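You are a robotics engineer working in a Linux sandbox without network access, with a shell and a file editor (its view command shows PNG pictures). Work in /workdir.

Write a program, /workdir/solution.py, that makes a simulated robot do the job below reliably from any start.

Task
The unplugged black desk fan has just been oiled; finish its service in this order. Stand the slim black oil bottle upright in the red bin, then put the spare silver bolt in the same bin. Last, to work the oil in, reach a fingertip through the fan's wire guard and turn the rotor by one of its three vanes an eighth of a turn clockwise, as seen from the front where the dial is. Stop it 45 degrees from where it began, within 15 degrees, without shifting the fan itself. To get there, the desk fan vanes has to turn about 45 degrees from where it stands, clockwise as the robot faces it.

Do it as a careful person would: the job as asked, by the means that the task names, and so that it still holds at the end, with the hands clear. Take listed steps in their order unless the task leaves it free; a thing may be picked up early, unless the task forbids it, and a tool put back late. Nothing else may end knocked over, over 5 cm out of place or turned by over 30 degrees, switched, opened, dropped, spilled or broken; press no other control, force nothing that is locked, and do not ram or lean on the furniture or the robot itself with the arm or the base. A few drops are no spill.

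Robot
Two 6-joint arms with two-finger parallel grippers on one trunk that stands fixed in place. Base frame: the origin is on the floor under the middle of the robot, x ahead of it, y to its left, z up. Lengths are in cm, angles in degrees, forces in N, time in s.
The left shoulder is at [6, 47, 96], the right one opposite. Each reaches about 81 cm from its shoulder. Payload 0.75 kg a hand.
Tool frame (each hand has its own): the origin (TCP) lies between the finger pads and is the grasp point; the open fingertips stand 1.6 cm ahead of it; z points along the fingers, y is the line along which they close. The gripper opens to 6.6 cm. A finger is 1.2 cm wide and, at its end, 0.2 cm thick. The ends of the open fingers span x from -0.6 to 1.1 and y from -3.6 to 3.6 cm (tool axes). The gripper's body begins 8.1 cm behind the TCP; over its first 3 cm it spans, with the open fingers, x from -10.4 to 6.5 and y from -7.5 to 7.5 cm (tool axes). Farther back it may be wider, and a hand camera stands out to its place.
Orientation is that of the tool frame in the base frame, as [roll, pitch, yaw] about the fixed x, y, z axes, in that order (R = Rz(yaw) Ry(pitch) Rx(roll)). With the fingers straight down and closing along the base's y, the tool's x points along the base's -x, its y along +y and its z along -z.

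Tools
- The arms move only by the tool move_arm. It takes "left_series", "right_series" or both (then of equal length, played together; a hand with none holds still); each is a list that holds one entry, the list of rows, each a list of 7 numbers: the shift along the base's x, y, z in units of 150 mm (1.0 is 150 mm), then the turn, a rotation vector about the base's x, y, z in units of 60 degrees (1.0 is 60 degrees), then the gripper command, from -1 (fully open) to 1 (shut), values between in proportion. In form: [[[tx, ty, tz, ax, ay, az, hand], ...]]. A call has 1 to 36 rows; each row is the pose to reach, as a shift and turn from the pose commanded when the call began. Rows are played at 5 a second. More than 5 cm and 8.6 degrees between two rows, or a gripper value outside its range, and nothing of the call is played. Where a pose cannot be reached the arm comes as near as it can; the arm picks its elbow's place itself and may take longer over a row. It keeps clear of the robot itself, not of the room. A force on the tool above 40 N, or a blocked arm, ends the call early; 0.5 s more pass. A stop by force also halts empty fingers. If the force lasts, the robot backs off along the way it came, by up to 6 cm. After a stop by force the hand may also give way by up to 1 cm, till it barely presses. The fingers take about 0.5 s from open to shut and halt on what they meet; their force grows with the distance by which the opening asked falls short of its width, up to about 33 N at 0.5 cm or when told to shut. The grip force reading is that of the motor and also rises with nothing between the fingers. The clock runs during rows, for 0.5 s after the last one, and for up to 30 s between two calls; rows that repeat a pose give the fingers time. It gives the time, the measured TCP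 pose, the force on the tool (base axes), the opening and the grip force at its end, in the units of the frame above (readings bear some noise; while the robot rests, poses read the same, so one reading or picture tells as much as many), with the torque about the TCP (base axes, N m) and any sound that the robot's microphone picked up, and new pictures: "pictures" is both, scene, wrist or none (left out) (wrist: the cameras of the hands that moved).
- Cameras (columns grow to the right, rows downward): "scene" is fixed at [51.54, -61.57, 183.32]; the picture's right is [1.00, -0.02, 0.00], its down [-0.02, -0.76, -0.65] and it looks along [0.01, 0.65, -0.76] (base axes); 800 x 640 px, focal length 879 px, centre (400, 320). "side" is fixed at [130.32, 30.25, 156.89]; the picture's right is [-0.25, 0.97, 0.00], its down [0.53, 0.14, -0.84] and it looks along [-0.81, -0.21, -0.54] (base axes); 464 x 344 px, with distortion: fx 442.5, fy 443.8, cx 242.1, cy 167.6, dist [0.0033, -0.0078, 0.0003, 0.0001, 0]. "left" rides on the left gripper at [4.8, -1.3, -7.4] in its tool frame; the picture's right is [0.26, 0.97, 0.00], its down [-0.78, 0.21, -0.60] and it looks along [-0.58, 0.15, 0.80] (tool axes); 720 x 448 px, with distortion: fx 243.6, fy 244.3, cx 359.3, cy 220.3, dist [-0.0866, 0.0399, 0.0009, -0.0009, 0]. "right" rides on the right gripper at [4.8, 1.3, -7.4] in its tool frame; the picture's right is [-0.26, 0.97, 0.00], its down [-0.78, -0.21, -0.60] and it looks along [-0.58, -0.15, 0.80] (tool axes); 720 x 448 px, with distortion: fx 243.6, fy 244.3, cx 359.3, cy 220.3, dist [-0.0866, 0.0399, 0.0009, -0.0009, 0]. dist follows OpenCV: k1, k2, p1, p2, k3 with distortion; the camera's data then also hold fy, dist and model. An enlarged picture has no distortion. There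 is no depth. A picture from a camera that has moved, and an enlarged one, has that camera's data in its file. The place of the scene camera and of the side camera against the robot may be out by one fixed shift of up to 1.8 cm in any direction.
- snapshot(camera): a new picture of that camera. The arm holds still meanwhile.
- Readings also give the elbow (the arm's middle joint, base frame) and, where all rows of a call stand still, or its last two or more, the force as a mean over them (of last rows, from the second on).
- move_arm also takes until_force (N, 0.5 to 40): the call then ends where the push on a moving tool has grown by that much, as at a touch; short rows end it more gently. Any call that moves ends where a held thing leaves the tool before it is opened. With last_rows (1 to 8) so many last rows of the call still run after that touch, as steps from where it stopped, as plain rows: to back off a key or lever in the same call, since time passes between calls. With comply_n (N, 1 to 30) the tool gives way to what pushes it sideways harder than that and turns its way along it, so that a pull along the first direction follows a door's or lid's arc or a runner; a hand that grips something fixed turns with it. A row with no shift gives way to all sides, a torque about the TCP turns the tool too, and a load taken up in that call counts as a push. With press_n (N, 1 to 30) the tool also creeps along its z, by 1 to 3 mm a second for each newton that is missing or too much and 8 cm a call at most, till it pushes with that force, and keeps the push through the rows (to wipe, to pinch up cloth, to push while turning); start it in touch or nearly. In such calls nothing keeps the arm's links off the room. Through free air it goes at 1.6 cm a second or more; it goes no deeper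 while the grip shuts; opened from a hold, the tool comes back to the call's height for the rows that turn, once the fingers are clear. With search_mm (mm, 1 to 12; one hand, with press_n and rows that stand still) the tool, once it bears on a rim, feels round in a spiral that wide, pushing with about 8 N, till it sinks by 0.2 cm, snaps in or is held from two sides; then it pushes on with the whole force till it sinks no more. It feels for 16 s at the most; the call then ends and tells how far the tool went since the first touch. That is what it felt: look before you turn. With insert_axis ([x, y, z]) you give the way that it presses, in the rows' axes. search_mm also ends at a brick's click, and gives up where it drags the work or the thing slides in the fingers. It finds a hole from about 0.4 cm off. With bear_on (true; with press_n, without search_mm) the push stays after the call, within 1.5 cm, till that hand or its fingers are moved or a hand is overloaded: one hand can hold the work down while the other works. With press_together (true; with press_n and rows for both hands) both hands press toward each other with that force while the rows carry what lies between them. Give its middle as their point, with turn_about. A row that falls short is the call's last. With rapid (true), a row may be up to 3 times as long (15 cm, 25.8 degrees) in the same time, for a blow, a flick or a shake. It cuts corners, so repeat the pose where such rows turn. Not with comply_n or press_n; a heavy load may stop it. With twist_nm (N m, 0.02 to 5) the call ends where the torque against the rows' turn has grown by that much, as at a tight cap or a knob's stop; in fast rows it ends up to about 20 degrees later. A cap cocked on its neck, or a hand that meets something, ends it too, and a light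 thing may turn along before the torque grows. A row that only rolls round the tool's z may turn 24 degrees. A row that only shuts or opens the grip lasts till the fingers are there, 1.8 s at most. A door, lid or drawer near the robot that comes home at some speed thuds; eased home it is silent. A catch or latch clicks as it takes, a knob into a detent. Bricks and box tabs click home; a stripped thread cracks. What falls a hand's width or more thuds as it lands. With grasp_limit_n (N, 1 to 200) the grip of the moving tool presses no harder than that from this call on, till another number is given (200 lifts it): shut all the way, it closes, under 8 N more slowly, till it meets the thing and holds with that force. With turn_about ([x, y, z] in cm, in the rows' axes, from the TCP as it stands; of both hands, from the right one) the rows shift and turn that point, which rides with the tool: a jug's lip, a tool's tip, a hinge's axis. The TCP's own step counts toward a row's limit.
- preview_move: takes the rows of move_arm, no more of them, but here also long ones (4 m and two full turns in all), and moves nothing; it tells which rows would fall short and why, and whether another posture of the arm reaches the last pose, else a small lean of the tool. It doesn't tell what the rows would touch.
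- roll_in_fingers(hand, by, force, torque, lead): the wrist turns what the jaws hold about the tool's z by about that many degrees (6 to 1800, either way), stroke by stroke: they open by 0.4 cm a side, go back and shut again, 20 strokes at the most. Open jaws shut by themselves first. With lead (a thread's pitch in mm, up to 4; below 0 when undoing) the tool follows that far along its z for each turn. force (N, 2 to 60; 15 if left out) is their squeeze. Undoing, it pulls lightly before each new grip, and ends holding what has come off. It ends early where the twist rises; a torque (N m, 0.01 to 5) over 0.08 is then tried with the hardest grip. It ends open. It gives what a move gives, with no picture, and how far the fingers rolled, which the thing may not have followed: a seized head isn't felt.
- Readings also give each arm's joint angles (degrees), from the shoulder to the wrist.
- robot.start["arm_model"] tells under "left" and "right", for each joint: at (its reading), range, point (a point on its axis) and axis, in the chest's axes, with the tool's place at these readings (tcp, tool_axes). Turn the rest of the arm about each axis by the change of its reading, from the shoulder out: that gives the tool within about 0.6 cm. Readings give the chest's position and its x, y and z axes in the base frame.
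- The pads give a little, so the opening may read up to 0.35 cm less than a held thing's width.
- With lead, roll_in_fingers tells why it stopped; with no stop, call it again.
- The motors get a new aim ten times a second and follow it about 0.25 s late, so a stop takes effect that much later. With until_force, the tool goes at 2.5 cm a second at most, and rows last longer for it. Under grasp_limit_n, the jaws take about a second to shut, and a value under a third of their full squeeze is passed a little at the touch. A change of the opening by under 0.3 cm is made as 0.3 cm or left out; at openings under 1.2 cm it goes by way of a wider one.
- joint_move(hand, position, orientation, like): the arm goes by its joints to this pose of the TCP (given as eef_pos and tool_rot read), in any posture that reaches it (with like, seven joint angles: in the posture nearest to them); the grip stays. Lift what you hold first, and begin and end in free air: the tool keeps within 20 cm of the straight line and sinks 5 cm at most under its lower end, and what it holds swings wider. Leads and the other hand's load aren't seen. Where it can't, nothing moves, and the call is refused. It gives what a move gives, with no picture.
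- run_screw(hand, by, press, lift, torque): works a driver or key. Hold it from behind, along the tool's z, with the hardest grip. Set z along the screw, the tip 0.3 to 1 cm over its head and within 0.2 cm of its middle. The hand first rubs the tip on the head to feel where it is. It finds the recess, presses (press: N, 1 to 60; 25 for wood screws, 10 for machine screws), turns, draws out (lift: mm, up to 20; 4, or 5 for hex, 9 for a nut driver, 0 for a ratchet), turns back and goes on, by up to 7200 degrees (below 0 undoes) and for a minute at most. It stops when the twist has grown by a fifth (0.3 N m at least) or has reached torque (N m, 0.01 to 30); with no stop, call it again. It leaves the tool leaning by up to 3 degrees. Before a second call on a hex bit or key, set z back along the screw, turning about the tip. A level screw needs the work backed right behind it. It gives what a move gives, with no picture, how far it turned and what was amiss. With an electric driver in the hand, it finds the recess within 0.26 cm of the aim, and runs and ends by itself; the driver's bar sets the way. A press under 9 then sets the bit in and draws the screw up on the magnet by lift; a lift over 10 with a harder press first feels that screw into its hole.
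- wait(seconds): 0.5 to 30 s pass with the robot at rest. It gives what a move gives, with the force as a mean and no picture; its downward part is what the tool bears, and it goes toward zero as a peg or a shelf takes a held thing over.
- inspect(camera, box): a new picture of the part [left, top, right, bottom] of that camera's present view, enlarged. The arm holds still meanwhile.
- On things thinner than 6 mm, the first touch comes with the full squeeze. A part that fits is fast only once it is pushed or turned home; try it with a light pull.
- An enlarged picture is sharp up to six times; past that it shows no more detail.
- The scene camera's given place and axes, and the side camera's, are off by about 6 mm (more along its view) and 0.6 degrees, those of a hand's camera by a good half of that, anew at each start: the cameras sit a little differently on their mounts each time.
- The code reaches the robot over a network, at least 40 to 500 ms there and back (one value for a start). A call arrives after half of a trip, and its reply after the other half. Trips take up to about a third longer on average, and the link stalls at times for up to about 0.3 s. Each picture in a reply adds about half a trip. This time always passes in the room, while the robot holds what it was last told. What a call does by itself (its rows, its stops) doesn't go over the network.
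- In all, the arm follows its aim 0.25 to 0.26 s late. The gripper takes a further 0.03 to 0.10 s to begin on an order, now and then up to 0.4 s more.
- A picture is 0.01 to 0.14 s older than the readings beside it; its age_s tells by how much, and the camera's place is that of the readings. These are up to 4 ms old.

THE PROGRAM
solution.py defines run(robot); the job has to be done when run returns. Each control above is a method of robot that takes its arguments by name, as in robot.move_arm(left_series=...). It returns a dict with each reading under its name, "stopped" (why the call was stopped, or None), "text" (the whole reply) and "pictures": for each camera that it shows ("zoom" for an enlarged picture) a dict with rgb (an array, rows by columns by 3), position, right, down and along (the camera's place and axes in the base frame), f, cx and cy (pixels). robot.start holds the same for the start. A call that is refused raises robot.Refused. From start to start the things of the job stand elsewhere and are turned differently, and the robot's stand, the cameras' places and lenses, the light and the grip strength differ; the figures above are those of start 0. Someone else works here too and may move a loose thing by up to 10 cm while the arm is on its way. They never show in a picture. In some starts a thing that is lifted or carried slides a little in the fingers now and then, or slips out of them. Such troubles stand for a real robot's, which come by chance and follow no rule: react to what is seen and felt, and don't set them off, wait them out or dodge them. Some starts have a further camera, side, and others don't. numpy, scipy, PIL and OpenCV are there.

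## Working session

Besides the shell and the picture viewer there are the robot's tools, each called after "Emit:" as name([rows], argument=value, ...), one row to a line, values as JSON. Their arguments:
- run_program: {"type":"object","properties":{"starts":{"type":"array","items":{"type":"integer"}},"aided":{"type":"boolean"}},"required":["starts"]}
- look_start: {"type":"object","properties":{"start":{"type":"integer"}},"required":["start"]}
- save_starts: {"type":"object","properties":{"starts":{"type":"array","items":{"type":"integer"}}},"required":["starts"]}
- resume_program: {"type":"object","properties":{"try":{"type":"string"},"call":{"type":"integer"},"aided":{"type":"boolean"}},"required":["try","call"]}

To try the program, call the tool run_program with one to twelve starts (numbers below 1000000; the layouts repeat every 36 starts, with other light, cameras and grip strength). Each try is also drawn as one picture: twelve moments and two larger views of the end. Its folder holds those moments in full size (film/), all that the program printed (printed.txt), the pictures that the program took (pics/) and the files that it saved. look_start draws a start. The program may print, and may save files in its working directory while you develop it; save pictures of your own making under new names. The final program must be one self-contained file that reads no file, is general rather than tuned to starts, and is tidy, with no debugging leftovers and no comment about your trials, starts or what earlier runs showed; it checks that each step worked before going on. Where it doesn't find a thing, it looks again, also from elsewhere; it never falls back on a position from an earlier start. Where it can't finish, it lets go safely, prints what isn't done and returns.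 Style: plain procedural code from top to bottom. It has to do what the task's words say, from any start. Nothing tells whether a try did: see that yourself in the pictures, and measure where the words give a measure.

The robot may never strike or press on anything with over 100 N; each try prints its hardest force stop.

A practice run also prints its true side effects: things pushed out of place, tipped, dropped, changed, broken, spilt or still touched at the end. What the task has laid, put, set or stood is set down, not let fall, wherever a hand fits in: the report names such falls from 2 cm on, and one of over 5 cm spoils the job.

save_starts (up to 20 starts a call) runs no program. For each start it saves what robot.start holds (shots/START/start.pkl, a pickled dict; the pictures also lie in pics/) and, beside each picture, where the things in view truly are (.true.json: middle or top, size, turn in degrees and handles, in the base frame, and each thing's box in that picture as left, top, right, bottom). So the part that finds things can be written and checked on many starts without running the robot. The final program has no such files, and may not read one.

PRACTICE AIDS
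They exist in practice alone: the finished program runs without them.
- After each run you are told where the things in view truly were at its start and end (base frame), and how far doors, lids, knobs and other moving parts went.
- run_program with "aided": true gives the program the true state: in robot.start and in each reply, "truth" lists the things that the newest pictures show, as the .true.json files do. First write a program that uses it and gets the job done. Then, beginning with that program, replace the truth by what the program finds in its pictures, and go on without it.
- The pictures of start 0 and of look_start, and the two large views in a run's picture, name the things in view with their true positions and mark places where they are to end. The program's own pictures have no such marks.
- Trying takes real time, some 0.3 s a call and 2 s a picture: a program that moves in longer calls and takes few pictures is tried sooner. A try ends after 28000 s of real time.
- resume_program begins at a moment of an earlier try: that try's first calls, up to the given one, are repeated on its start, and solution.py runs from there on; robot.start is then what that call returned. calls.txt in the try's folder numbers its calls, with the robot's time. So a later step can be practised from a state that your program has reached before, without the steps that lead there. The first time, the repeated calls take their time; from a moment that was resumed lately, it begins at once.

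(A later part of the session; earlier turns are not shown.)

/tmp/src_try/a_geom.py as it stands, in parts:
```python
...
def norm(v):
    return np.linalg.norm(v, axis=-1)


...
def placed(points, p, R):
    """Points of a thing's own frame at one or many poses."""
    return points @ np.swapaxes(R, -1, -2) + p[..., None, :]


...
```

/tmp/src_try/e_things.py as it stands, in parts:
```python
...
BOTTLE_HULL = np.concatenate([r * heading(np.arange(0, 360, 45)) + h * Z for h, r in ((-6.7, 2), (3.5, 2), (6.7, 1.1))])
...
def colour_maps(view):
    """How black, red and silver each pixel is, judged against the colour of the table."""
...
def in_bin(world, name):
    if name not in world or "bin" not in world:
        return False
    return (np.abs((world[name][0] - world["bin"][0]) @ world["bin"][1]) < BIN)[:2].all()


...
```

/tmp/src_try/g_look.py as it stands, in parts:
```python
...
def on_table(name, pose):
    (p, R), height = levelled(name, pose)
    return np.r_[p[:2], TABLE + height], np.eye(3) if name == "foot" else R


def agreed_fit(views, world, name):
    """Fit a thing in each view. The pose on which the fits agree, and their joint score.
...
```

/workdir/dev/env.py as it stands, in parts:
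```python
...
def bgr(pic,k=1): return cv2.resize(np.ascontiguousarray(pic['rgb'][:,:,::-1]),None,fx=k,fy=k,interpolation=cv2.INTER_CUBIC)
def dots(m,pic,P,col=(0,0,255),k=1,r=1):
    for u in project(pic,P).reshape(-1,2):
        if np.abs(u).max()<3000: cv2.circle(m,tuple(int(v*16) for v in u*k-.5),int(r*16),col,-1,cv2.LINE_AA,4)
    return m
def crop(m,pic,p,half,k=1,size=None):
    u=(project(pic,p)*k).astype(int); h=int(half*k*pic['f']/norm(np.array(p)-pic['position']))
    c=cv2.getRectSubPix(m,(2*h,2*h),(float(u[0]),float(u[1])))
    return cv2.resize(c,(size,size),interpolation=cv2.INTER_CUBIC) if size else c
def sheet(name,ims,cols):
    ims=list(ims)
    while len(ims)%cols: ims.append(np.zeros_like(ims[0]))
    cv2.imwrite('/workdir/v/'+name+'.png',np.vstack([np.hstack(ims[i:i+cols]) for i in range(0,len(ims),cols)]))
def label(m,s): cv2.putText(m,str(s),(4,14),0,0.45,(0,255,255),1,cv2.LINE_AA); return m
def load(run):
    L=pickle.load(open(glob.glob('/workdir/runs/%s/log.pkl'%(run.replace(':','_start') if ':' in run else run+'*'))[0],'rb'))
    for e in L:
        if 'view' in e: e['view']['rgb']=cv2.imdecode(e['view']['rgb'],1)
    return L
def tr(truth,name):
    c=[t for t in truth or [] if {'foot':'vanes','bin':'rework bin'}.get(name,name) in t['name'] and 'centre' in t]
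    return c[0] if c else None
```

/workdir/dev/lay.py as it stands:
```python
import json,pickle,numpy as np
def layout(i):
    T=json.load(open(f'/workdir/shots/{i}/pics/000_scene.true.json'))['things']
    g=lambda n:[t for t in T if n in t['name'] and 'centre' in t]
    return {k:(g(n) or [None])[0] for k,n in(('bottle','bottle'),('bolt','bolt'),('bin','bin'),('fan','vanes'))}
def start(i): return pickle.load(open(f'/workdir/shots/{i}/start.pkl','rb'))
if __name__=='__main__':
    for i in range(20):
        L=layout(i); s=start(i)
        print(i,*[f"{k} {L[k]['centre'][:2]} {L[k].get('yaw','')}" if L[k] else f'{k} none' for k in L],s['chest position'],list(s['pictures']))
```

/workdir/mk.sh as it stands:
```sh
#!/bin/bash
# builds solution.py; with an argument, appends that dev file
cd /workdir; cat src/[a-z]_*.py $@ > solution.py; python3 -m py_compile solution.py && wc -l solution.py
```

```bash
cd /workdir && cat src/i_carry.py src/j_rotor.py src/z_run.py; cat dev/trace.py
```

```text
# ---------------------------------------------------------------- bottle and bolt

def touch_down(robot, arm, pose, low):
    """Creep down toward a height over a pose. Returns the height at which the hand is held up, or None."""
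    heights, stops, held_up = [arm["pose"][0][2] - pose[0][2]], 0, False
    for aim in np.linspace(heights[0], low, int(abs(heights[0] - low) / 0.4) + 2)[1:]:
        stops += not play(robot, arm, [inverse(arm, *raised(pose, aim))], learn=0)
        heights.append(arm["pose"][0][2] - pose[0][2])
        held_up = stops > 1 or (heights[-1] > aim + 1 and heights[-3:][0] - heights[-1] < 0.25)
        if held_up:
            break
    play(robot, arm, [arm["q"]], learn=0, ease=True)
    return heights[-1] if held_up else None


def pinch_low(robot, arm, pose):
    """Narrow the fingers at a pose on the table. A leaning hand sinks meanwhile, to keep its lower fingertip down."""
    width = arm["width"]
    for opening, final in ((2.2, 2.2), (1.5, 0.8)):
        sink = 0.45 + abs(pose[1][2, 1]) * (width - final) / 2
        play(robot, arm, [inverse(arm, *raised(pose, -sink))], opening=opening, hold=1, learn=0)


def let_go(robot, arm, name):
    """Open a little and draw back."""
    play(robot, arm, [arm["q"]], opening=max(arm["opening"], RODS[name]["opening"][0]), hold=3, learn=0)
    pose = arm["pose"]
    move(robot, arm, backed(name, pose, 4), step=0.7, learn=0)
    move(robot, arm, backed(name, pose, 12), step=1.5)


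def route(plan):
    return plan["name"], plan["arm"]["hand"], plan["partner"] and plan["partner"]["hand"]


def choose_plan(arms, world, name, tried):
    """The best way to the bin: straight there, or by way of a spot on the table if both legs are then easier."""
    def burden(plan):
        return plan["cost"] + tried.count(route(plan))

    hinders = hindrance(arms, world, name)
    plans = [plan_carry(arm, world, name, hinders=hinders) for arm in arms.values()]
    for arm, partner, limit in (("right", "left", RODS[name]["easy"]), ("left", "left", 5), ("left", "right", 6)):
        if min(map(burden, plans)) > limit:
            relay = plan_carry(arms[arm], world, name, arms[partner])
            onward = plan_carry(arms[partner], {**world, name: relay["rest"]}, name, hinders=hinders)
            plans.append({**relay, "cost": max(relay["cost"], onward["cost"]) + 0.3})
    return min((plan for plan in plans if plan["cost"] < BLOCKED), key=burden, default=None)


def still_there(robot, arm, world, name):
    """Find a thing more exactly with the hand's camera. False if it does not show where it was."""
    pose, score = refit(look(robot, arm), world, name, near(2.5, 20), 1500, shaded=True)
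    if score < RODS[name]["near"] or norm(pose[0] - world[name][0]) > 2:
        return False
    world[name] = on_table(name, pose)
    return True


def grip_and_lift(robot, arm, name, pose):
    """Shut the fingers on a thing at a pose and lift it clear of the table. Returns the load, or None."""
    load = dict(name=name, hold=hold_of(arm, pose))
    play(robot, arm, [arm["q"]], opening=0, hold=3, learn=0)
    if not holding(arm, name):
        return None
    if name == "bottle":
        load["hold"], load["shades"] = see_hold(take_picture(robot, arm), load["hold"], 0, 2, (-0.1, 0.1), (-1.2, 1))
    for _ in range(2):
        move(robot, arm, raised(arm["pose"], 3), step=0.7, learn=0)
        if not has_slid(robot, arm, load):
            break
    return load if arm["width"] > EMPTY else None


def pick_up(robot, plan, world, name, confirmed):
    """Close in on a thing look by look, grip it and lift it. Returns the load, or None.
    A thing whose place two surveys have 'confirmed' is taken even if the hand's own camera misses it."""
    arm, rod = plan["arm"], RODS[name]

    def grip_pose():
        return taking(arm, name, world[name][0], world[name][1][:, 2], *plan["grip"])[0]

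    far, close = rod["looks"]
    arrived = travel(robot, arm, world, inverse(arm, *backed(name, grip_pose(), far)))
    if not (arrived and (still_there(robot, arm, world, name) or confirmed)):
        return None
    ready = (move(robot, arm, backed(name, grip_pose(), close), step=1.2, opening=rod["opening"][1])
             and (still_there(robot, arm, world, name) or confirmed)
             and move(robot, arm, backed(name, grip_pose(), 2), step=0.7))
    if ready and name == "bolt":
        height = touch_down(robot, arm, grip_pose(), -2) or 0
        ready = height < 0.7 + abs(arm["pose"][1][2, 1]) * arm["width"] / 2
        if ready:
            pinch_low(robot, arm, raised(grip_pose(), height))
    elif ready:
        ready = move(robot, arm, grip_pose(), step=0.5)
    load = grip_and_lift(robot, arm, name, world[name]) if ready else None
    if load is None:
        let_go(robot, arm, name)
    return load


def watch(robot, arms, shifts, arm):
    """What the other hand's camera and the fixed ones see of a hand at work."""
    return [look(robot, other) for other in arms.values() if other is not arm] + fixed_views(robot, shifts)


def bin_moved(views, shifts, world):
    """Whether the bin now stands elsewhere; if so, its new pose is noted."""
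    pose = find(views, {}, "bin", world["bin"])
    if pose is None:
        return False
    swing = wrap(turn_vector(pose[1] @ world["bin"][1].T)[2], 180)
    if norm(pose[0] - world["bin"][0]) < 1.2 and abs(swing) < 7:
        return False
    world.update(locate(views, world, shifts))
    return True


def put_down(robot, arms, shifts, plan, world, load):
    """Carry the load to its spot and set it down, planning anew whenever it slides in the fingers.
    If the bin will not take it, it goes on the table."""
    arm, name = plan["arm"], load["name"]
    for partner in [plan["partner"]] * 6 + [arm] * 3:
        world.pop(name, None)
        if arm["width"] < EMPTY:
            return
        plan = plan_carry(arm, world, name, partner, load["hold"], hindrance(arms, world, name))
        if plan["cost"] > BLOCKED and partner is not arm:
            continue
        spot = plan["spot"]
        over = raised(spot, 4 if partner else RODS[name]["above"] - plan["gap"])
        there = travel(robot, arm, world, inverse(arm, *over), load)
        if has_slid(robot, arm, load) or not there:
            continue
        if partner is None and bin_moved(watch(robot, arms, shifts, arm), shifts, world):
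            continue
        height = touch_down(robot, arm, spot, -3 if name == "bottle" or partner else -1) or 0
        seated = partner or height < min(2.5, LONGEST_FALL - plan["fall"])
        if seated and (name == "bolt" or height < 0.6):
            break
        if seated:  # The bottle has slid by that much, and may have swung as well: lift it and look again.
            load["hold"] = load["hold"][0] - height * load["hold"][1], load["hold"][1]
        move(robot, arm, over, step=0.8, learn=0)
    else:
        touch_down(robot, arm, arm["pose"], -15)
    world[name] = held_pose(arm, load["hold"])
    let_go(robot, arm, name)


def is_put_away(world, name):
    return in_bin(world, name) and (name == "bolt" or world[name][1][2, 2] > 0.9)


def fill_bin(robot, arms, shifts, world):
    """Bring first the bottle, then the bolt into the bin, and see after each carry how the things stand."""
    tried, last_seen, in_doubt = [], np.zeros(3), False
    while True:
        survey(robot, arms, shifts, world, in_doubt)
        name = "bolt" if is_put_away(world, "bottle") else "bottle"
        if is_put_away(world, name):
            return
        for needed, words in (("bin", "red bin"), ("foot", "fan"), (name, name)):
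            if needed not in world:
                raise Trouble("no camera shows the " + words)
        if len(tried) == 16:
            raise Trouble("the %s is still not in the bin after many tries" % name)
        plan = choose_plan(arms, world, name, tried)
        if plan is None and in_doubt:
            raise Trouble("neither arm has room to bring the %s to the bin" % name)
        in_doubt = plan is None
        if plan:
            tried.append(route(plan))
            confirmed, last_seen = norm(world[name][0] - last_seen) < 1, world[name][0]
            load = pick_up(robot, plan, world, name, confirmed)
            if load:
                put_down(robot, arms, shifts, plan, world, load)


# ---------------------------------------------------------------- the rotor
# One finger of the open hand goes in flat through the guard's shoulder, between its front and its rim.

TIP = np.array([0.37, 3.37, 1.61])
FINGER = np.array([0, -sind(14.7), cosd(14.7)])
ACROSS = np.cross(FINGER, X)
DEEP, SHALLOW = 2.55, 2.15  # The fingertip eases out as it sweeps, so that it does not bear on the vane's slope.
WANTED = 45
# Angles from a vane's middle at which the finger goes in and at which it pushes: clockwise on the vane's slope,
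# and anticlockwise against its edge.
ONWARD, BACK = (12, -8.5), (-42, -36)


def upright(fan):
    """The fan's pose without the roll about its shaft, which the like wires leave open."""
    return fan[0], fan[1] @ about(X, -angle(fan[1][2, 1], fan[1][2, 2]))


def reaching(fan, a, depth):
    """The tool pose that has the fingertip 'depth' inside the guard at angle a, in the middle of the slightly
    twelve-sided gap. The wrist trails: clear of the table low down, and within reach high up."""
    p, frame = upright(fan)
    gap = -2.77 * X + (11.76 + 0.12 * cosd(12 * a)) * outward(a)
    x, z = -outward(a + 90), unit(X - outward(a))
    R = np.column_stack([x, np.cross(z, x), z]) @ about(ACROSS, np.interp(a, (-50, 0, 12, 36), (15, 0, 0, -25)))
    return p + frame @ (gap + R @ (depth * FINGER - TIP)), frame @ R


def face_fan(robot, arms, shifts, world):
    """Look at the fan from the front. Returns its pose and the angle of a vane."""
    for offset, facing in (((-31, -4, 1.5), 15), ((-34, -9, -3), 25), ((-28, 3, 5), 0)):
        if "foot" in world:
            guess = world["foot"][0] + FOOT_TO_RIM
            stand_off(robot, arms["right"], world, (*(guess + offset), facing, 34, 0))
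            view = look(robot, arms["right"])
            fan, score = find_guard(view, (guess, np.eye(3)), guess)
            vane, contrast = vane_angle(view, upright(fan))
            if score > 0.25 and contrast > 0.25:
                return fan, vane
        survey(robot, arms, shifts, world)
    raise Trouble("the fan's guard and vanes cannot be made out")


def track_guard(robot, arm, fan, depth):
    """The fan's pose in a new picture of the hand, searched the wider the farther the finger still is from it."""
    view, tip = look(robot, arm), arm["pose"][0] + arm["pose"][1] @ TIP
    if depth < -2:
        return fit_guard(view, fan, tip, (2, 0.7), (6, 3, 2, 1.3), 300)
    return fit_guard(view, fan, tip, (0.8, 0.25), (3, 2, 1.3), 30)


def shortfall(arm, goal):
    """How far the fingertip is from where a tool pose would have it, in that pose's axes."""
    return (goal[0] - arm["pose"][0] - arm["pose"][1] @ TIP) @ goal[1] + TIP


def stroke(robot, arm, world, fan, first, last):
    """Put the fingertip through the guard at one angle, sweep it to another, and draw it out backwards.
    It is steered clear of the gap's walls, and never forced much deeper than it has got."""
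    sense = np.sign(last - first)
    way = [(first, depth) for depth in (-3, -1.3, 0, 1)] + [(first + 2 * sense, 1.8)]
    way += list(np.linspace((first + 4 * sense, DEEP), (last, SHALLOW), int(abs(last - first) / 6) + 2))
    a, depth, steer = first, -7, 0
    ran = (travel(robot, arm, world, inverse(arm, *reaching(fan, a, -14)))
           and move(robot, arm, reaching(fan, a, depth), step=1))
    for next_a, next_depth in way:
        found, score = track_guard(robot, arm, fan, depth) if ran else (fan, 0)
        if score < 0.2:
            break
        if depth > 2:
            next_depth = min(next_depth, depth + 0.3 - shortfall(arm, reaching(found, a, depth)) @ FINGER)
        fan, a, depth = found, next_a, next_depth
        p, R = goal = reaching(fan, a, depth)
        ran = move(robot, arm, (p + steer * R @ ACROSS, R), step=1 if depth < 1.5 else 0.5, learn=0.7 * (depth < 0.5))
        ran = ran and (depth < -2 or shortfall(arm, goal) @ FINGER < 0.7)
        if depth > 0.5:
            steer = np.clip(steer + 0.6 * shortfall(arm, goal) @ ACROSS, -0.4, 0.4)
    for out, back in ((1.6, 4), (0.8, 5), (-1, 5), (-4, 8), (-12, 12)):
        if out < depth:
            found, score = track_guard(robot, arm, fan, depth) if depth > 0 else (fan, 0)
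            fan, a, depth = found if score > 0.2 else fan, a - sense * min(back, abs(a - first)), out
            move(robot, arm, reaching(fan, a, depth), step=0.5 if depth > -2 else 1.5, learn=0)


def turn_rotor(robot, arms, shifts, world):
    """Turn the rotor clockwise, with further strokes if the view from the front shows that it fell short or ran on."""
    before, start = face_fan(robot, arms, shifts, world)
    arm, fan, turned = arms["right"], before, 0
    for _ in range(5):
        enter, push = ONWARD if turned < WANTED else BACK
        strokes = [(vane - turned + enter, vane - WANTED + push) for vane in start + np.array([-120, 0, 120])]
        costs = [max(strain(arm, without(world, "foot"), inverse(arm, *reaching(fan, a, depth)), OPEN)
                     for a, depth in ((first, -14), (first, DEEP), (last, SHALLOW))) for first, last in strokes]
        if min(costs) > BLOCKED:
            break
        stroke(robot, arm, world, fan, *strokes[np.argmin(costs)])
        fan, now = face_fan(robot, arms, shifts, world)
        turned = wrap(start - now - WANTED, 120) + WANTED
        if abs(turned - WANTED) < 10:
            break
    if abs(turned - WANTED) > 13:
        raise Trouble("the rotor has turned by %.0f degrees" % turned)
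    if norm(fan[0] - before[0]) > 1.5:
        raise Trouble("the fan has shifted")
    return turned


# ---------------------------------------------------------------- the job

def get_ready(robot, arms, shifts, world):
    """Find the hand cameras' places and the fan, and calibrate the arms on it."""
    pictures = robot.start["pictures"]
    for hand, arm in arms.items():
        find_mount(arm, pictures[hand])
    world.update(locate([{**pictures[camera], "name": camera} for camera in shifts], world, shifts))
    for _ in range(3):
        if "foot" in world and calibrate_arms(robot, arms, world):
            return
        survey(robot, arms, shifts, world)
    raise Trouble("the fan's guard cannot be made out")


def give_up(robot, arms, world, reason):
    """Say what is left to do, and set down whatever a hand still holds."""
    steps = ["the %s into the bin" % name for name in RODS if not is_put_away(world, name)] + ["the rotor's turn"]
    print("Not done: %s; %s." % (", ".join(steps), reason))
    for arm in arms.values():
        if arm["opening"] == 0 and arm["width"] > EMPTY:
            touch_down(robot, arm, arm["pose"], -15)
            let_go(robot, arm, "bottle" if holding(arm, "bottle") else "bolt")


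def run(robot):
    arms = {hand: make_arm(robot.start, hand) for hand in ("left", "right")}
    shifts = {camera: np.zeros(3) for camera in ("scene", "side") if camera in robot.start["pictures"]}
    world = {}
    try:
        get_ready(robot, arms, shifts, world)
        fill_bin(robot, arms, shifts, world)
        turned = turn_rotor(robot, arms, shifts, world)
        print("Done: bottle and bolt are in the bin, and the rotor has turned by %.0f degrees." % turned)
    except (Trouble, robot.Refused) as trouble:
        give_up(robot, arms, world, trouble)


# ================= dev tracing (not part of the solution)
import pickle, time, functools, traceback
np.set_printoptions(precision=1, suppress=True, linewidth=220)
LOG = []; STATE = dict(truth=None, calls=0, t=0, arms={}, world={}, load=None, tag='', reply=None)
def _tr(name):
    key = {'foot': 'vanes'}.get(name, name)
    c = [t for t in STATE['truth'] or [] if key in t['name'] and 'centre' in t and ('rework' in t['name'] or name != 'bin')]
    return c[0] if c else None
def _err(name, pose):
    t = _tr(name)
    if t is None: return '%s' % pose[0]
    c = np.array(t['centre']) + {'bin': [0, 0, -3], 'foot': [3.6, 0, -26.5]}.get(name, 0)
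    return '%s d%s' % (pose[0], pose[0] - c)
OUT = []; T0 = time.time()
def say(*a): OUT.append(' '.join(map(str, ('[%d %.0fs]' % (STATE['calls'], STATE['t']),) + a)))
class Spy:
    def __init__(s, r): s.r = r; s.start = r.start; s.Refused = r.Refused; STATE['truth'] = r.start.get('truth')
    def __getattr__(s, k):
        def f(*a, **kw):
            rep = getattr(s.r, k)(*a, **kw); STATE['calls'] += 1; STATE['t'] = rep.get('time_s', STATE['t'])
            STATE['pics'] = STATE.get('pics', 0) + len(rep.get('pictures') or {})
            if k == 'move_arm': STATE['reply'] = rep
            if rep.get('truth'): STATE['truth'] = rep['truth']
            if rep.get('stopped') or 'out of reach' in rep['text']: say('STOP', rep.get('stopped'), rep['text'][:160].replace('\n', ' '))
            for line in rep['text'].split('\n'):
                if 'sound' in line.lower() or 'heard' in line.lower(): say('SOUND', line[:120])
            return rep
        return f
def _keep(tag, view, **kw):
    v = {k: x for k, x in view.items() if k != 'colours'}
    v['rgb'] = cv2.imencode('.png', v['rgb'])[1]
    arms = {h: {k: a[k] for k in ('q', 'pose', 'width', 'shoulder', 'offset', 'shift')} for h, a in STATE['arms'].items()}
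    LOG.append(dict(tag=tag, call=STATE['calls'], view=v, truth=STATE['truth'], arms=arms, world=dict(STATE['world']), load=STATE['load'] and dict(STATE['load']), **kw))
def _wrap(name, after=None, before=None):
    if name not in globals(): return
    f = globals()[name]
    def g(*a, **k):
        pre = before(*a, **k) if before else None
        r = f(*a, **k)
        if after: after(r, pre, *a, **k)
        return r
    globals()[name] = g
def _tag(name): return lambda *a, **k: STATE.update(tag=name)
for _n in ('survey', 'still_there', 'watch', 'face_fan', 'track_guard'): _wrap(_n, before=_tag(_n))
_wrap('get_ready', before=lambda robot, arms, shifts, world: STATE.update(arms=arms, world=world))
_wrap('look', lambda r, pre, robot, arm: _keep(STATE['tag'], r, hand=arm['hand']))
_wrap('fixed_views', lambda r, pre, *a: [_keep(STATE['tag'], v) for v in r])
def _explain(r, pre, sights):
    for g in sights: _keep('guard', g['view'], hand=g['arm']['hand'], q=g['q'], rim=g['rim'], guard=g.get('guard'), score=g['score'])
    say('CAL', *['%d(%.0f)' % (100 * g['score'], norm(misfit(g, r)) if r is not None and 'guard' in g else -1) for g in sights], r, r is not None and _err('foot', (sights[0]['rim'] + r[18:] * [1, 1, 0] - FOOT_TO_RIM,)))
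_wrap('explain_sights', _explain)
_scores = []
_wrap('refit', lambda r, pre, v, w, n, *a, **k: _scores.append('%.2f' % r[1]))
def _find(r, pre, views, w, n, last=None):
    if r: _scores.clear(); [refit(v, {**w, n: r}, n, near(2 + 2 * (n == 'bin'), 12), 200) for v in views]
    say(' find', n, r and _err(n, r), '' if not r or n == 'foot' else 'yaw %.0f' % angle(*r[1][1::-1, 0 if r[1][2, 2] > .7 else 2]), 'LYING' * bool(r and n == 'bottle' and r[1][2, 2] < .7), *_scores[-len(views):]); _scores.clear()
_wrap('find', _find)
_wrap('still_there', lambda r, pre, robot, arm, w, n: say(' still', n, r, _err(n, w[n]), 'moved', w[n][0] - pre[0], _scores[-1]), lambda robot, arm, w, n: w[n])
_wrap('plan_carry', lambda r, pre, arm, w, n, *a, **k: say(' plan', n, arm['hand'], 'relay' if r['partner'] else 'direct', '%.2f' % r['cost'], 'grip', r['grip'], 'rest', r['rest'][0], 'gap %.1f fall %.1f slope %.0f' % (r['gap'], r['fall'], np.degrees(np.arccos(-r['spot'][1][2, 2])))) if r['cost'] < BLOCKED or len(a) > 1 else 0)
def _tips(arm): return placed(np.array([(x, s * arm['width'] / 2, 1.61) for x in (.86, -.11) for s in (1, -1)]), *arm['pose'])[:, 2].min()
_wrap('touch_down', lambda r, pre, robot, arm, pose, *a: say(' touch', r and round(r, 2), 'off', arm['pose'][0] - pose[0], 'tips z %.2f' % _tips(arm), STATE['reply'][arm['hand'] + '_wrist_force'], 'w', arm['width']))
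_wrap('pinch_low', lambda r, pre, robot, arm, pose: say(' pinch', arm['pose'][0] - pre, 'tips z %.2f' % _tips(arm), 'roll %.2f' % arm['pose'][1][2, 1], 'w', arm['width']), lambda robot, arm, pose: arm['pose'][0])
def _picked(r, pre, robot, plan, w, n, conf):
    STATE['load'] = r and {**r, 'hand': plan['arm']['hand']}
    say('PICK', n, plan['arm']['hand'], '>' * bool(plan['partner']), 'conf' * bool(conf), r and (r['hold'][0], 'ax %.0f' % angle(r['hold'][1][2], r['hold'][1][0])), 'w', plan['arm']['width'])
_wrap('pick_up', _picked)
def _watched(r, pre, robot, arms, shifts, arm):
    L = STATE['load']; say(' watch', _err(L['name'], held_pose(arm, L['hold'])), 'tilt', (_tr(L['name']) or {}).get('tilt'), 'w', arm['width'])
_wrap('watch', _watched)
_wrap('put_down', lambda r, pre, robot, arms, shifts, plan, w, l: (say('PUT', l['name'], w.get(l['name'], [None])[0], 'w', plan['arm']['width']), STATE.update(load=None)))
def _track(r, pre, robot, arm, fan, depth):
    t = _tr('foot') or {}; p, R = arm['pose']; Q = (p + R @ TIP - r[0][0]) @ upright(r[0])[1]; LOG[-1].update(fan0=fan, fan=r[0], depth=depth)
    say(' guard d%.1f sc %.2f tip x %.2f r %.2f a %.1f jump %.2f' % (depth, r[1], Q[0], norm(Q[1:]), angle(Q[2], -Q[1]), norm((p + R @ TIP - fan[0]) @ upright(fan)[1] - Q)), 'true', t.get('pivot'), t.get('axis'), t.get('now'))
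_wrap('track_guard', _track)
def _face(r, pre, *a):
    LOG[-1].update(fan=r[0]); say('FACE', r[0][0], turn_vector(r[0][1]), 'vane', r[1], 'true', (_tr('foot') or {}).get('now'))
_wrap('face_fan', _face)
_run = run
def run(robot):
    try: _run(Spy(robot))
    except Exception: print(traceback.format_exc())
    finally: pickle.dump(LOG, open('log.pkl', 'wb')); open('trace.txt', 'w').write('\n'.join(OUT) + '\n'); print('wall %.0f cpu %.0f pics %d' % (time.time() - T0, time.process_time(), STATE.get('pics', 0)))


def _al(h): return (RODS['bottle']['grip'] - h[0]) @ h[1]
def _seen(r, pre, view, hold, pattern, swing, *a):
    h = r[0]; arm = STATE['holder']; T = _tr('bottle') or {}; p, R = arm['pose']
    _keep('hold', view, hand=arm['hand'], hold=hold, fit=h, first=swing < 5, w=arm['width'])
    say(' hold', 'first' if swing < 5 else 'later', 'w %.2f ax %.0f turn %.1f along %.1f->%.1f d %.1f tilt %.0f true' % (arm['width'], angle(hold[1][2], hold[1][0]), wrap(angle(h[1][2], h[1][0]) - angle(hold[1][2], hold[1][0])), _al(hold), _al(h), norm(h[0] - hold[0]), np.degrees(np.arccos((R @ h[1])[2]))), T.get('tilt'), _err('bottle', (p + R @ h[0],)))
_wrap('see_hold', _seen)
_wrap('take_picture', before=lambda robot, arm: STATE.update(holder=arm))
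```

```bash
cd /workdir && cp -r src old/src_041 && cat dev/env.py && cat runs/040_start2362/trace.txt | cut -c1-170 | head -90
```

```text
"""dev environment: loads src/*.py into one namespace"""
import glob,pickle,json,sys,time
sys.path.insert(0,'/workdir/dev')
for _f in sorted(glob.glob(__import__('os').environ.get('SRC','/workdir/src')+'/[a-z]_*.py')): exec(compile(open(_f).read(),_f,'exec'))
import lay
np.set_printoptions(precision=2,suppress=True,linewidth=200)
def bgr(pic,k=1): return cv2.resize(np.ascontiguousarray(pic['rgb'][:,:,::-1]),None,fx=k,fy=k,interpolation=cv2.INTER_CUBIC)
def dots(m,pic,P,col=(0,0,255),k=1,r=1):
    for u in project(pic,P).reshape(-1,2):
        if np.abs(u).max()<3000: cv2.circle(m,tuple(int(v*16) for v in u*k-.5),int(r*16),col,-1,cv2.LINE_AA,4)
    return m
def crop(m,pic,p,half,k=1,size=None):
    u=(project(pic,p)*k).astype(int); h=int(half*k*pic['f']/norm(np.array(p)-pic['position']))
    c=cv2.getRectSubPix(m,(2*h,2*h),(float(u[0]),float(u[1])))
    return cv2.resize(c,(size,size),interpolation=cv2.INTER_CUBIC) if size else c
def sheet(name,ims,cols):
    ims=list(ims)
    while len(ims)%cols: ims.append(np.zeros_like(ims[0]))
    cv2.imwrite('/workdir/v/'+name+'.png',np.vstack([np.hstack(ims[i:i+cols]) for i in range(0,len(ims),cols)]))
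def label(m,s): cv2.putText(m,str(s),(4,14),0,0.45,(0,255,255),1,cv2.LINE_AA); return m
def load(run):
    L=pickle.load(open(glob.glob('/workdir/runs/%s/log.pkl'%(run.replace(':','_start') if ':' in run else run+'*'))[0],'rb'))
    for e in L:
        if 'view' in e: e['view']['rgb']=cv2.imdecode(e['view']['rgb'],1)
    return L
def tr(truth,name):
    c=[t for t in truth or [] if {'foot':'vanes','bin':'rework bin'}.get(name,name) in t['name'] and 'centre' in t]
    return c[0] if c else None
[0 0s]  find bin [60.3 20.4 85. ] d[2.1 0.6 0. ] yaw 107  0.67 0.56
[0 0s]  find foot [ 74.8 -20.1  85. ] d[ 1.9 -0.1  0. ]   0.18 -0.02
[0 0s]  find bottle [55.9 -4.6 91.5] d[1.9 0.4 0. ] yaw -0  0.37 0.04
[0 0s]  find bolt [ 59.2 -25.3  85.8] d[ 1.9  0.3 -0.1] yaw -64  0.44 0.22
[25 135s] CAL 37(2) 47(2) 45(1) 41(1) 43(2) 58(1) 42(1) 58(1) 52(1) 58(1) [ 0.3  0.4  0.2 -0.2  0.6  0.7  0.  -0.2  0.8 -0.1  0.4  0.3 -1.3 -0.1 -0.9  0.1  0.2  0.4 -1.6 
[29 156s]  find bin [58.5 19.8 85. ] d[0.3 0.  0. ] yaw 107  0.58 0.66 0.68 0.56
[29 156s]  find foot [ 72.8 -20.3  85. ] d[-0.1 -0.3  0. ]   0.12 0.18 0.18 -0.03
[29 156s]  find bottle [54.2 -5.2 91.5] d[ 0.2 -0.2  0. ] yaw -1  0.20 0.36 0.36 0.03
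[29 156s]  find bolt [ 57.4 -25.9  85.8] d[ 0.1 -0.3 -0.1] yaw -62  -0.40 0.30 0.43 0.23
[29 156s]  plan bottle left direct 1.23 grip [  0.   55.3  17.3 -74.2] rest [63.4 20.2 91.5] gap 0.0 fall 0.0 slope 58
[29 156s]  plan bottle right relay 0.53 grip [ -0.3  43.1 -25.8  30.7] rest [54.  -0.1 91.5] gap 0.0 fall 0.0 slope 50
[29 156s]  plan bottle left direct 1.04 grip [ -0.3  45.6  13.9 -69.4] rest [63.3 20.3 91.5] gap 0.0 fall 0.0 slope 48
[31 193s]  still bottle True [54.2 -5.1 91.5] d[ 0.2 -0.1  0. ] moved [-0.   0.1  0. ] 0.28
[33 196s]  still bottle True [54.4 -5.1 91.5] d[ 0.4 -0.1  0. ] moved [ 0.1 -0.   0. ] 0.25
[37 202s]  hold first w 3.19 ax -148 turn 0.9 along -0.1->-0.1 d 0.3 tilt 1 true 0 [54.2 -5.  91.5] d[ 0.1 -0.  -0. ]
[39 205s]  hold later w 3.19 ax -147 turn -0.3 along -0.1->-0.2 d 0.2 tilt 0 true 1 [54.2 -5.  93.9] d[ 0.2 -0.1  0.2]
[39 205s] PICK bottle left   (array([ 0.4,  0. , -0.1]), 'ax -147') w 3.19
[39 205s]  plan bottle left direct 0.87 grip [  0.6  70.9 -45.7 -14.7] rest [63.4 20.4 91.5] gap 0.0 fall 0.0 slope 57
[43 221s]  hold later w 3.19 ax -147 turn -1.9 along -0.1->-0.3 d 0.3 tilt 1 true 1 [ 63.5  20.5 102. ] d[0.2 0.1 0.4]
[46 222s]  watch [ 63.3  20.4 101.7] d[ 0.  0. -0.] tilt 1 w 3.19
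[46 222s]  find bin [58.9 20.  85. ] d[0.7 0.2 0. ] yaw 107  0.65 0.64 0.51
[75 248s]  touch 0.05 off [ 0.1 -0.2  0.1] tips z 90.57 [4.5, -3.4, -1.8] w 3.19
[78 254s] PUT bottle [63.5 20.2 91.9] w 5.17
[84 265s]  find bin [58.5 19.8 85. ] d[ 0.3 -0.   0. ] yaw 107  0.54 0.59 0.58 0.50
[84 265s]  find foot [ 72.9 -20.3  85. ] d[-0.  -0.3  0. ]   0.13 0.18 0.17 -0.03
[84 265s]  find bottle [65.  20.1 91.5] d[ 1.4  0.  -0.3] yaw 0  0.13 0.07 0.12 0.06
[84 265s]  find bolt [ 57.4 -26.   85.8] d[ 0.1 -0.4 -0.1] yaw -62  -0.17 0.33 0.42 0.22
[84 265s]  plan bolt right direct 6.18 grip [  -1.2    8.5  -26.2 -146.5] rest [53.5 14.3 85.8] gap 1.7 fall 4.0 slope 71
[84 265s]  plan bolt right relay 1.00 grip [ -1.1   9.8  -6.6 -50.5] rest [53.2  1.5 85.8] gap 0.0 fall 0.3 slope 36
[84 265s]  plan bolt left direct 0.85 grip [-1.2 29.5  2.7 38.9] rest [58.6 18.6 85.8] gap 0.0 fall 0.5 slope 22
[86 302s]  still bolt True [ 57.3 -25.9  85.8] d[-0.  -0.3 -0.1] moved [-0.1  0.1  0. ] 0.46
[88 304s]  still bolt False [ 57.3 -25.9  85.8] d[ 6.3  5.9 -0.1] moved [0. 0. 0.] -0.11
[91 310s] PICK bolt right >  None w 3.41
[97 321s]  find bin [58.5 19.7 85. ] d[ 0.3 -0.1  0. ] yaw 107  0.55 0.58 0.58 0.50
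[97 321s]  find foot [ 72.9 -20.3  85. ] d[-0.  -0.3  0. ]   0.13 0.17 0.17 -0.03
[97 321s]  find bottle None   -0.13 0.09 -0.01 -0.13
[97 321s]  find bolt [ 51.1 -32.1  85.8] d[ 0.1 -0.3 -0.1] yaw -59  0.15 0.47 0.54 0.26
[101 365s]  find bin [58.  19.7 85. ] d[-0.2 -0.1  0. ] yaw 107  0.47 0.58 0.55 0.58 0.58 0.50
[101 365s]  find foot [ 72.7 -20.2  85. ] d[-0.2 -0.2  0. ]   0.21 0.14 0.13 0.17 0.17 -0.03
[101 365s]  find bottle [63.8 20.  91.5] d[ 0.2 -0.1 -0.3] yaw -0  0.12 0.14 0.14 0.07 0.12 0.06
[101 365s]  find bolt [ 50.9 -32.   85.8] d[-0.1 -0.2 -0.1] yaw -59  0.19 -0.40 0.15 0.47 0.54 0.26
[103 411s]  plan bolt right direct 5.67 grip [  -1.2    2.   -12.1 -122.9] rest [53.2 13.9 85.8] gap 1.7 fall 4.0 slope 70
[103 411s]  plan bolt right relay 0.82 grip [ -0.8   1.6  -7.1 121.7] rest [53.2  1.3 85.8] gap 0.0 fall 0.2 slope 35
[103 411s]  plan bolt left direct 0.99 grip [ -1.2  29.9   1.8 -93.1] rest [55.2 19.7 85.8] gap 0.0 fall 0.9 slope 6
[105 447s]  still bolt True [ 51.1 -32.   85.8] d[ 0.1 -0.2 -0.1] moved [ 0.2 -0.   0. ] 0.60
[107 449s]  still bolt True [ 51.1 -32.   85.8] d[ 0.1 -0.2 -0.1] moved [-0. -0.  0.] 0.65
[117 458s]  touch -0.06 off [-0.  0. -0.] tips z 85.00 [-4.6, -1.2, -1.2] w 3.42
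[119 460s]  pinch [ 0. -0. -0.] tips z 84.97 roll 0.00 w 1.53
[121 463s] PICK bolt right >  (array([-0.5, -0. ,  0.9]), 'ax 173') w 0.85
[121 463s]  plan bolt right relay 0.79 grip [   0.5   47.2  -33.9 -173.4] rest [53.2  1.2 85.8] gap 0.0 fall 0.2 slope 35
[140 490s]  touch -0.27 off [ 0.3  0.4 -0.3] tips z 85.03 [-2.3, -3.7, -1.1] w 0.83
[143 495s] PUT bolt [53.5  1.6 85.9] w 2.43
[149 507s]  find bin [58.5 19.8 85. ] d[0.3 0.  0. ] yaw 107  0.55 0.61 0.58 0.50
[149 507s]  find foot [ 72.8 -20.3  85. ] d[-0.1 -0.3  0. ]   0.12 0.18 0.18 -0.03
[149 507s]  find bottle None   0.13 0.05 0.12 0.05
[149 507s]  find bolt [53.6  2.1 85.8] d[ 0.1 -0.2 -0.1] yaw -44  0.30 0.32 0.45 0.07
[153 548s]  find bin [58.  19.7 85. ] d[-0.2 -0.1  0. ] yaw 108  0.46 0.58 0.55 0.61 0.58 0.50
[153 548s]  find foot [ 72.7 -20.1  85. ] d[-0.2 -0.1  0. ]   0.21 0.14 0.12 0.18 0.18 -0.04
[153 548s]  find bottle [63.9 19.8 91.5] d[ 0.3 -0.3 -0.3] yaw 0  0.12 0.14 0.12 0.05 0.12 0.06
[153 548s]  find bolt [53.5  2.1 85.8] d[-0.  -0.2 -0.1] yaw -46  0.32 0.28 0.30 0.32 0.45 0.07
[155 594s]  plan bolt left direct 0.93 grip [ -1.1  28.   -0.4 -34.2] rest [57.6 18.2 85.8] gap 0.0 fall 0.4 slope 22
[155 594s]  plan bolt right direct 7.48 grip [  -1.2   35.   -12.6 -130.5] rest [53.2 13.8 85.8] gap 1.7 fall 4.0 slope 70
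[157 617s]  still bolt True [53.5  2.3 85.8] d[ 0.  -0.  -0.1] moved [0.  0.1 0. ] 0.50
[159 620s]  still bolt True [53.5  2.2 85.8] d[ 0.  -0.1 -0.1] moved [ 0.  -0.1  0. ] 0.49
[168 628s]  touch 0.35 off [ 0.1 -0.2  0.4] tips z 85.31 [-0.4, 1.5, -0.1] w 3.37
[170 630s]  pinch [0.1 0.2 0. ] tips z 85.32 roll -0.01 w 1.47
[172 633s] PICK bolt left   (array([-0.4, -0. ,  1.7]), 'ax 152') w 0.85
[172 633s]  plan bolt left direct 0.51 grip [   0.2    5.2  -36.7 -101.8] rest [56.9 20.1 85.8] gap 0.0 fall 0.7 slope 12
[178 647s]  watch [57. 20. 96.] d[-0.1 -0.2  0.1] tilt 22 w 0.83
[178 647s]  find bin [58.8 19.8 85. ] d[ 0.6 -0.   0. ] yaw 107  0.56 0.57 0.49
[205 671s]  touch None off [ 0.2 -0.1 -0.1] tips z 86.53 [11.1, -5.8, -0.6] w 0.83
[208 676s] PUT bolt [57.1 20.  86.7] w 2.43
[214 688s]  find bin [58.5 19.8 85. ] d[ 0.3 -0.   0. ] yaw 107  0.55 0.57 0.58 0.50
[214 688s]  find foot [ 72.8 -20.3  85. ] d[-0.1 -0.3  0. ]   0.12 0.17 0.17 -0.03
[214 688s]  find bottle [64.  19.8 91.5] d[ 0.4 -0.3 -0.3] yaw 0  0.13 0.11 0.12 0.06
[214 688s]  find bolt [57.5 20.1 85.8] d[ 0.2 -0.  -0.4] yaw -41  0.37 0.20 0.60 0.34
[216 716s] FACE [ 69.7 -20.3 111.5] [ 1.  -0.5 -0.1] vane 0.0 true -0.0
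[219 729s]  guard d-7.0 sc 0.35 tip x -8.85 r 14.58 a 11.0 jump 0.74 true [72.0, -20.0, 111.5] [1.0, 0.0, 0.0] -0.0
[221 731s]  guard d-3.0 sc 0.34 tip x -4.61 r 13.25 a 13.3 jump 0.72 true [72.0, -20.0, 111.5] [1.0, 0.0, 0.0] -0.0
[223 734s]  guard d-1.3 sc 0.35 tip x -3.92 r 12.39 a 10.6 jump 0.13 true [72.0, -20.0, 111.5] [1.0, 0.0, 0.0] -0.0
[225 736s]  guard d0.0 sc 0.38 tip x -2.61 r 11.64 a 13.2 jump 0.10 true [72.0, -20.0, 111.5] [1.0, 0.0, 0.0] -0.0
[227 738s]  guard d1.0 sc 0.34 tip x -1.97 r 11.22 a 12.1 jump 0.21 true [72.0, -20.0, 111.5] [1.0, 0.0, 0.0] -0.0
[229 740s]  guard d1.8 sc 0.37 tip x -1.20 r 10.74 a 10.3 jump 0.11 true [72.0, -20.0, 111.5] [1.0, 0.0, 0.0] -0.0
[231 742s]  guard d2.5 sc 0.36 tip x -0.59 r 10.39 a 8.6 jump 0.02 true [72.0, -20.0, 111.5] [1.0, 0.0, 0.0] -0.0
[233 745s]  guard d2.5 sc 0.42 tip x -0.50 r 10.69 a 0.6 jump 0.12 true [72.0, -20.0, 111.5] [1.0, 0.0, 0.0] -0.0
[235 747s]  guard d2.5 sc 0.39 tip x -0.57 r 10.58 a -4.8 jump 0.07 true [72.0, -20.0, 111.5] [1.0, 0.0, 0.0] -0.0
[237 750s]  guard d2.4 sc 0.35 tip x -0.59 r 10.51 a -9.7 jump 0.18 true [72.0, -20.0, 111.5] [1.0, 0.0, 0.0] 2.3
[239 752s]  guard d2.4 sc 0.37 tip x -0.78 r 10.43 a -16.7 jump 0.05 true [72.0, -20.0, 111.5] [1.0, 0.0, 0.0] 6.4
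[241 755s]  guard d2.4 sc 0.40 tip x -0.82 r 10.64 a -22.7 jump 0.09 true [72.0, -20.0, 111.5] [1.0, 0.0, 0.0] 11.0
[243 757s]  guard d2.3 sc 0.40 tip x -0.84 r 10.65 a -29.2 jump 0.04 true [72.0, -20.0, 111.5] [1.0, 0.0, 0.0] 17.1
```

```bash
cd /workdir && cat > dev/y1.py <<'E'
exec(open('/workdir/dev/env.py').read())
L=load('040:2362')
E=[e for e in L if e['tag']=='survey' and 90<e['call']<102]
ims=[]
for e in E:
    v=e['view']; t=tr(e['truth'],'bottle'); c=np.array([63.6,20.1,91.8])
    m=bgr(v); ims.append(label(crop(m,v,c,13,size=330),(e['call'],e.get('hand',v.get('name')))))
    b=np.nan_to_num(colour_maps(v)['black']); m=cv2.cvtColor((b*255).astype(np.uint8),8)
    dots(m,v,placed(BOTTLE_HULL,c,np.eye(3)),r=.6)
    ims.append(crop(m,v,c,13,size=330))
sheet('y1',ims,4)
print(len(E))
E
python3 dev/y1.py
```

```text
6
```

View /workdir/v/y1.png

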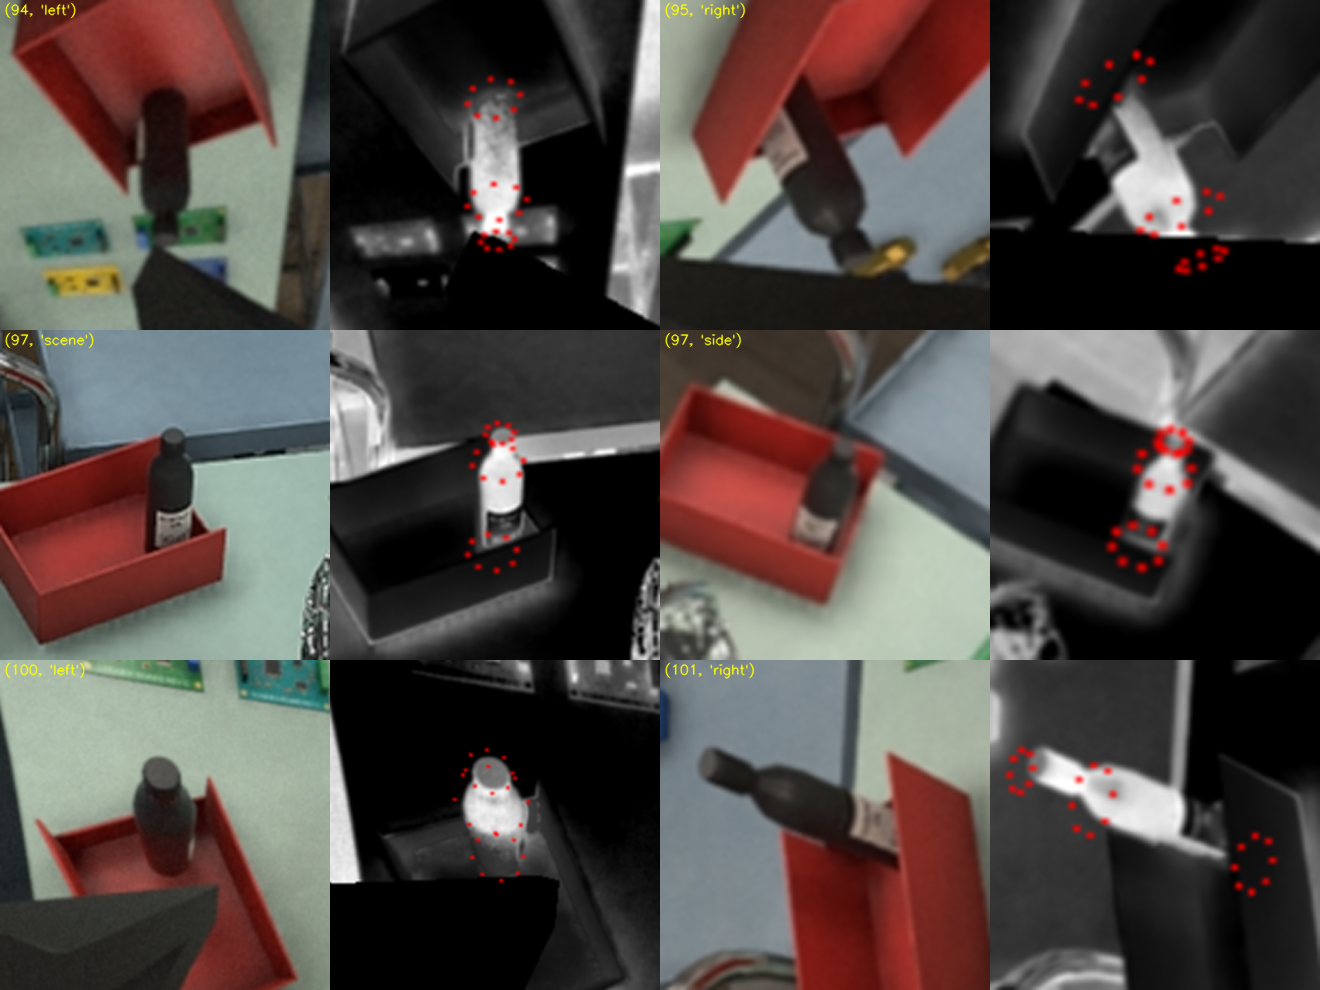

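```bash
cd /workdir && cat > dev/y2.py <<'E'
exec(open('/workdir/dev/env.py').read())
import os
runs=sorted(glob.glob('/workdir/runs/0[34][0-9]_*/log.pkl'))
runs=[r.split('/')[-2] for r in runs if r.split('/')[-2][:3] in sys.argv[1].split(',')]
for run in runs:
    L=load(run.replace('_start',':'))
    k=0; out=[]
    while k<len(L):
        e=L[k]
        if e['tag']=='survey' and e.get('hand')=='left' and k+2<len(L) and L[k+2]['view'].get('name')=='scene':
            g=[x for x in L[k:k+4] if x['tag']=='survey' and x['call']<=L[k+2]['call']+1]
            t=next((tr(x['truth'],'bottle') for x in g[::-1] if tr(x['truth'],'bottle')),None)
            w=e['world']
            if t and in_bin(w,'bottle'):
                views=[x['view'] for x in g]
                W={'bin':w['bin'],'bottle':on_table('bottle',w['bottle'])}
                fit,s=agreed_fit(views,W,'bottle')
                c=np.array(t['centre'])
                out.append('%.2f%s'%(s, '' if fit is None or norm((fit[0]-c)[:2])<1.2 else '(d%.1f t%s)'%(norm((fit[0]-c)[:2]),t.get('tilt'))))
            k+=len(g)
        else: k+=1
    print(run,*out,flush=True)
E
(timeout 560 python3 dev/y2.py 040 > /tmp/y2a.txt &  timeout 560 python3 dev/y2.py 039,038,037 > /tmp/y2b.txt; wait); cat /tmp/y2a.txt /tmp/y2b.txt
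```

```text
040_start2037 0.48 0.48 0.48 0.49
040_start2060 0.38 0.38 0.38 0.38 0.38 0.37
040_start2201 0.60 0.68 0.71
040_start2224 0.42 0.45 0.44 0.45
040_start2247 0.60 0.60 0.61 0.76
040_start2270 0.94 0.99 1.00
040_start2293 0.51 0.51 0.50
040_start2316 0.74 0.57 0.58 0.57
040_start2339 0.26 0.26 0.34
040_start2362 0.37(d1.4 t0) 0.18 0.18 0.30
037_start1 0.70
037_start14 0.54
037_start16 0.68
037_start35 0.07(d6.3 t90)
037_start6 0.80
037_start8 0.43
038_start1
038_start16 0.49(d1.3 t0)
038_start4
038_start7
039_start2015 0.35 0.34 0.44
039_start2037 0.32
039_start2060
039_start2083 0.28 0.31
039_start2106 0.46 0.56 0.56
039_start2129 0.65 0.63 0.63 0.63
039_start2152 0.69 0.70 0.71
039_start2175 0.39 0.39 0.46
```

```bash
cd /workdir && ./mk.sh && cp solution.py old/solution_041.py && tail -5 solution.py && python3 -c "
print([3024+36*k+l for k,l in enumerate([0,1,3,4,6,7,9,10,11,13,14,16])])
print([3600+36*k+l for k,l in enumerate([17,19,20,23,24,26,27,29,30,32,33,34])])"
```

```text
1440 solution.py
        fill_bin(robot, arms, shifts, world)
        turned = turn_rotor(robot, arms, shifts, world)
        print("Done: bottle and bolt are in the bin, and the rotor has turned by %.0f degrees." % turned)
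    except (Trouble, robot.Refused) as trouble:
        give_up(robot, arms, world, trouble)
[3024, 3061, 3099, 3136, 3174, 3211, 3249, 3286, 3323, 3361, 3398, 3436]
[3617, 3655, 3692, 3731, 3768, 3806, 3843, 3881, 3918, 3956, 3993, 4030]
```

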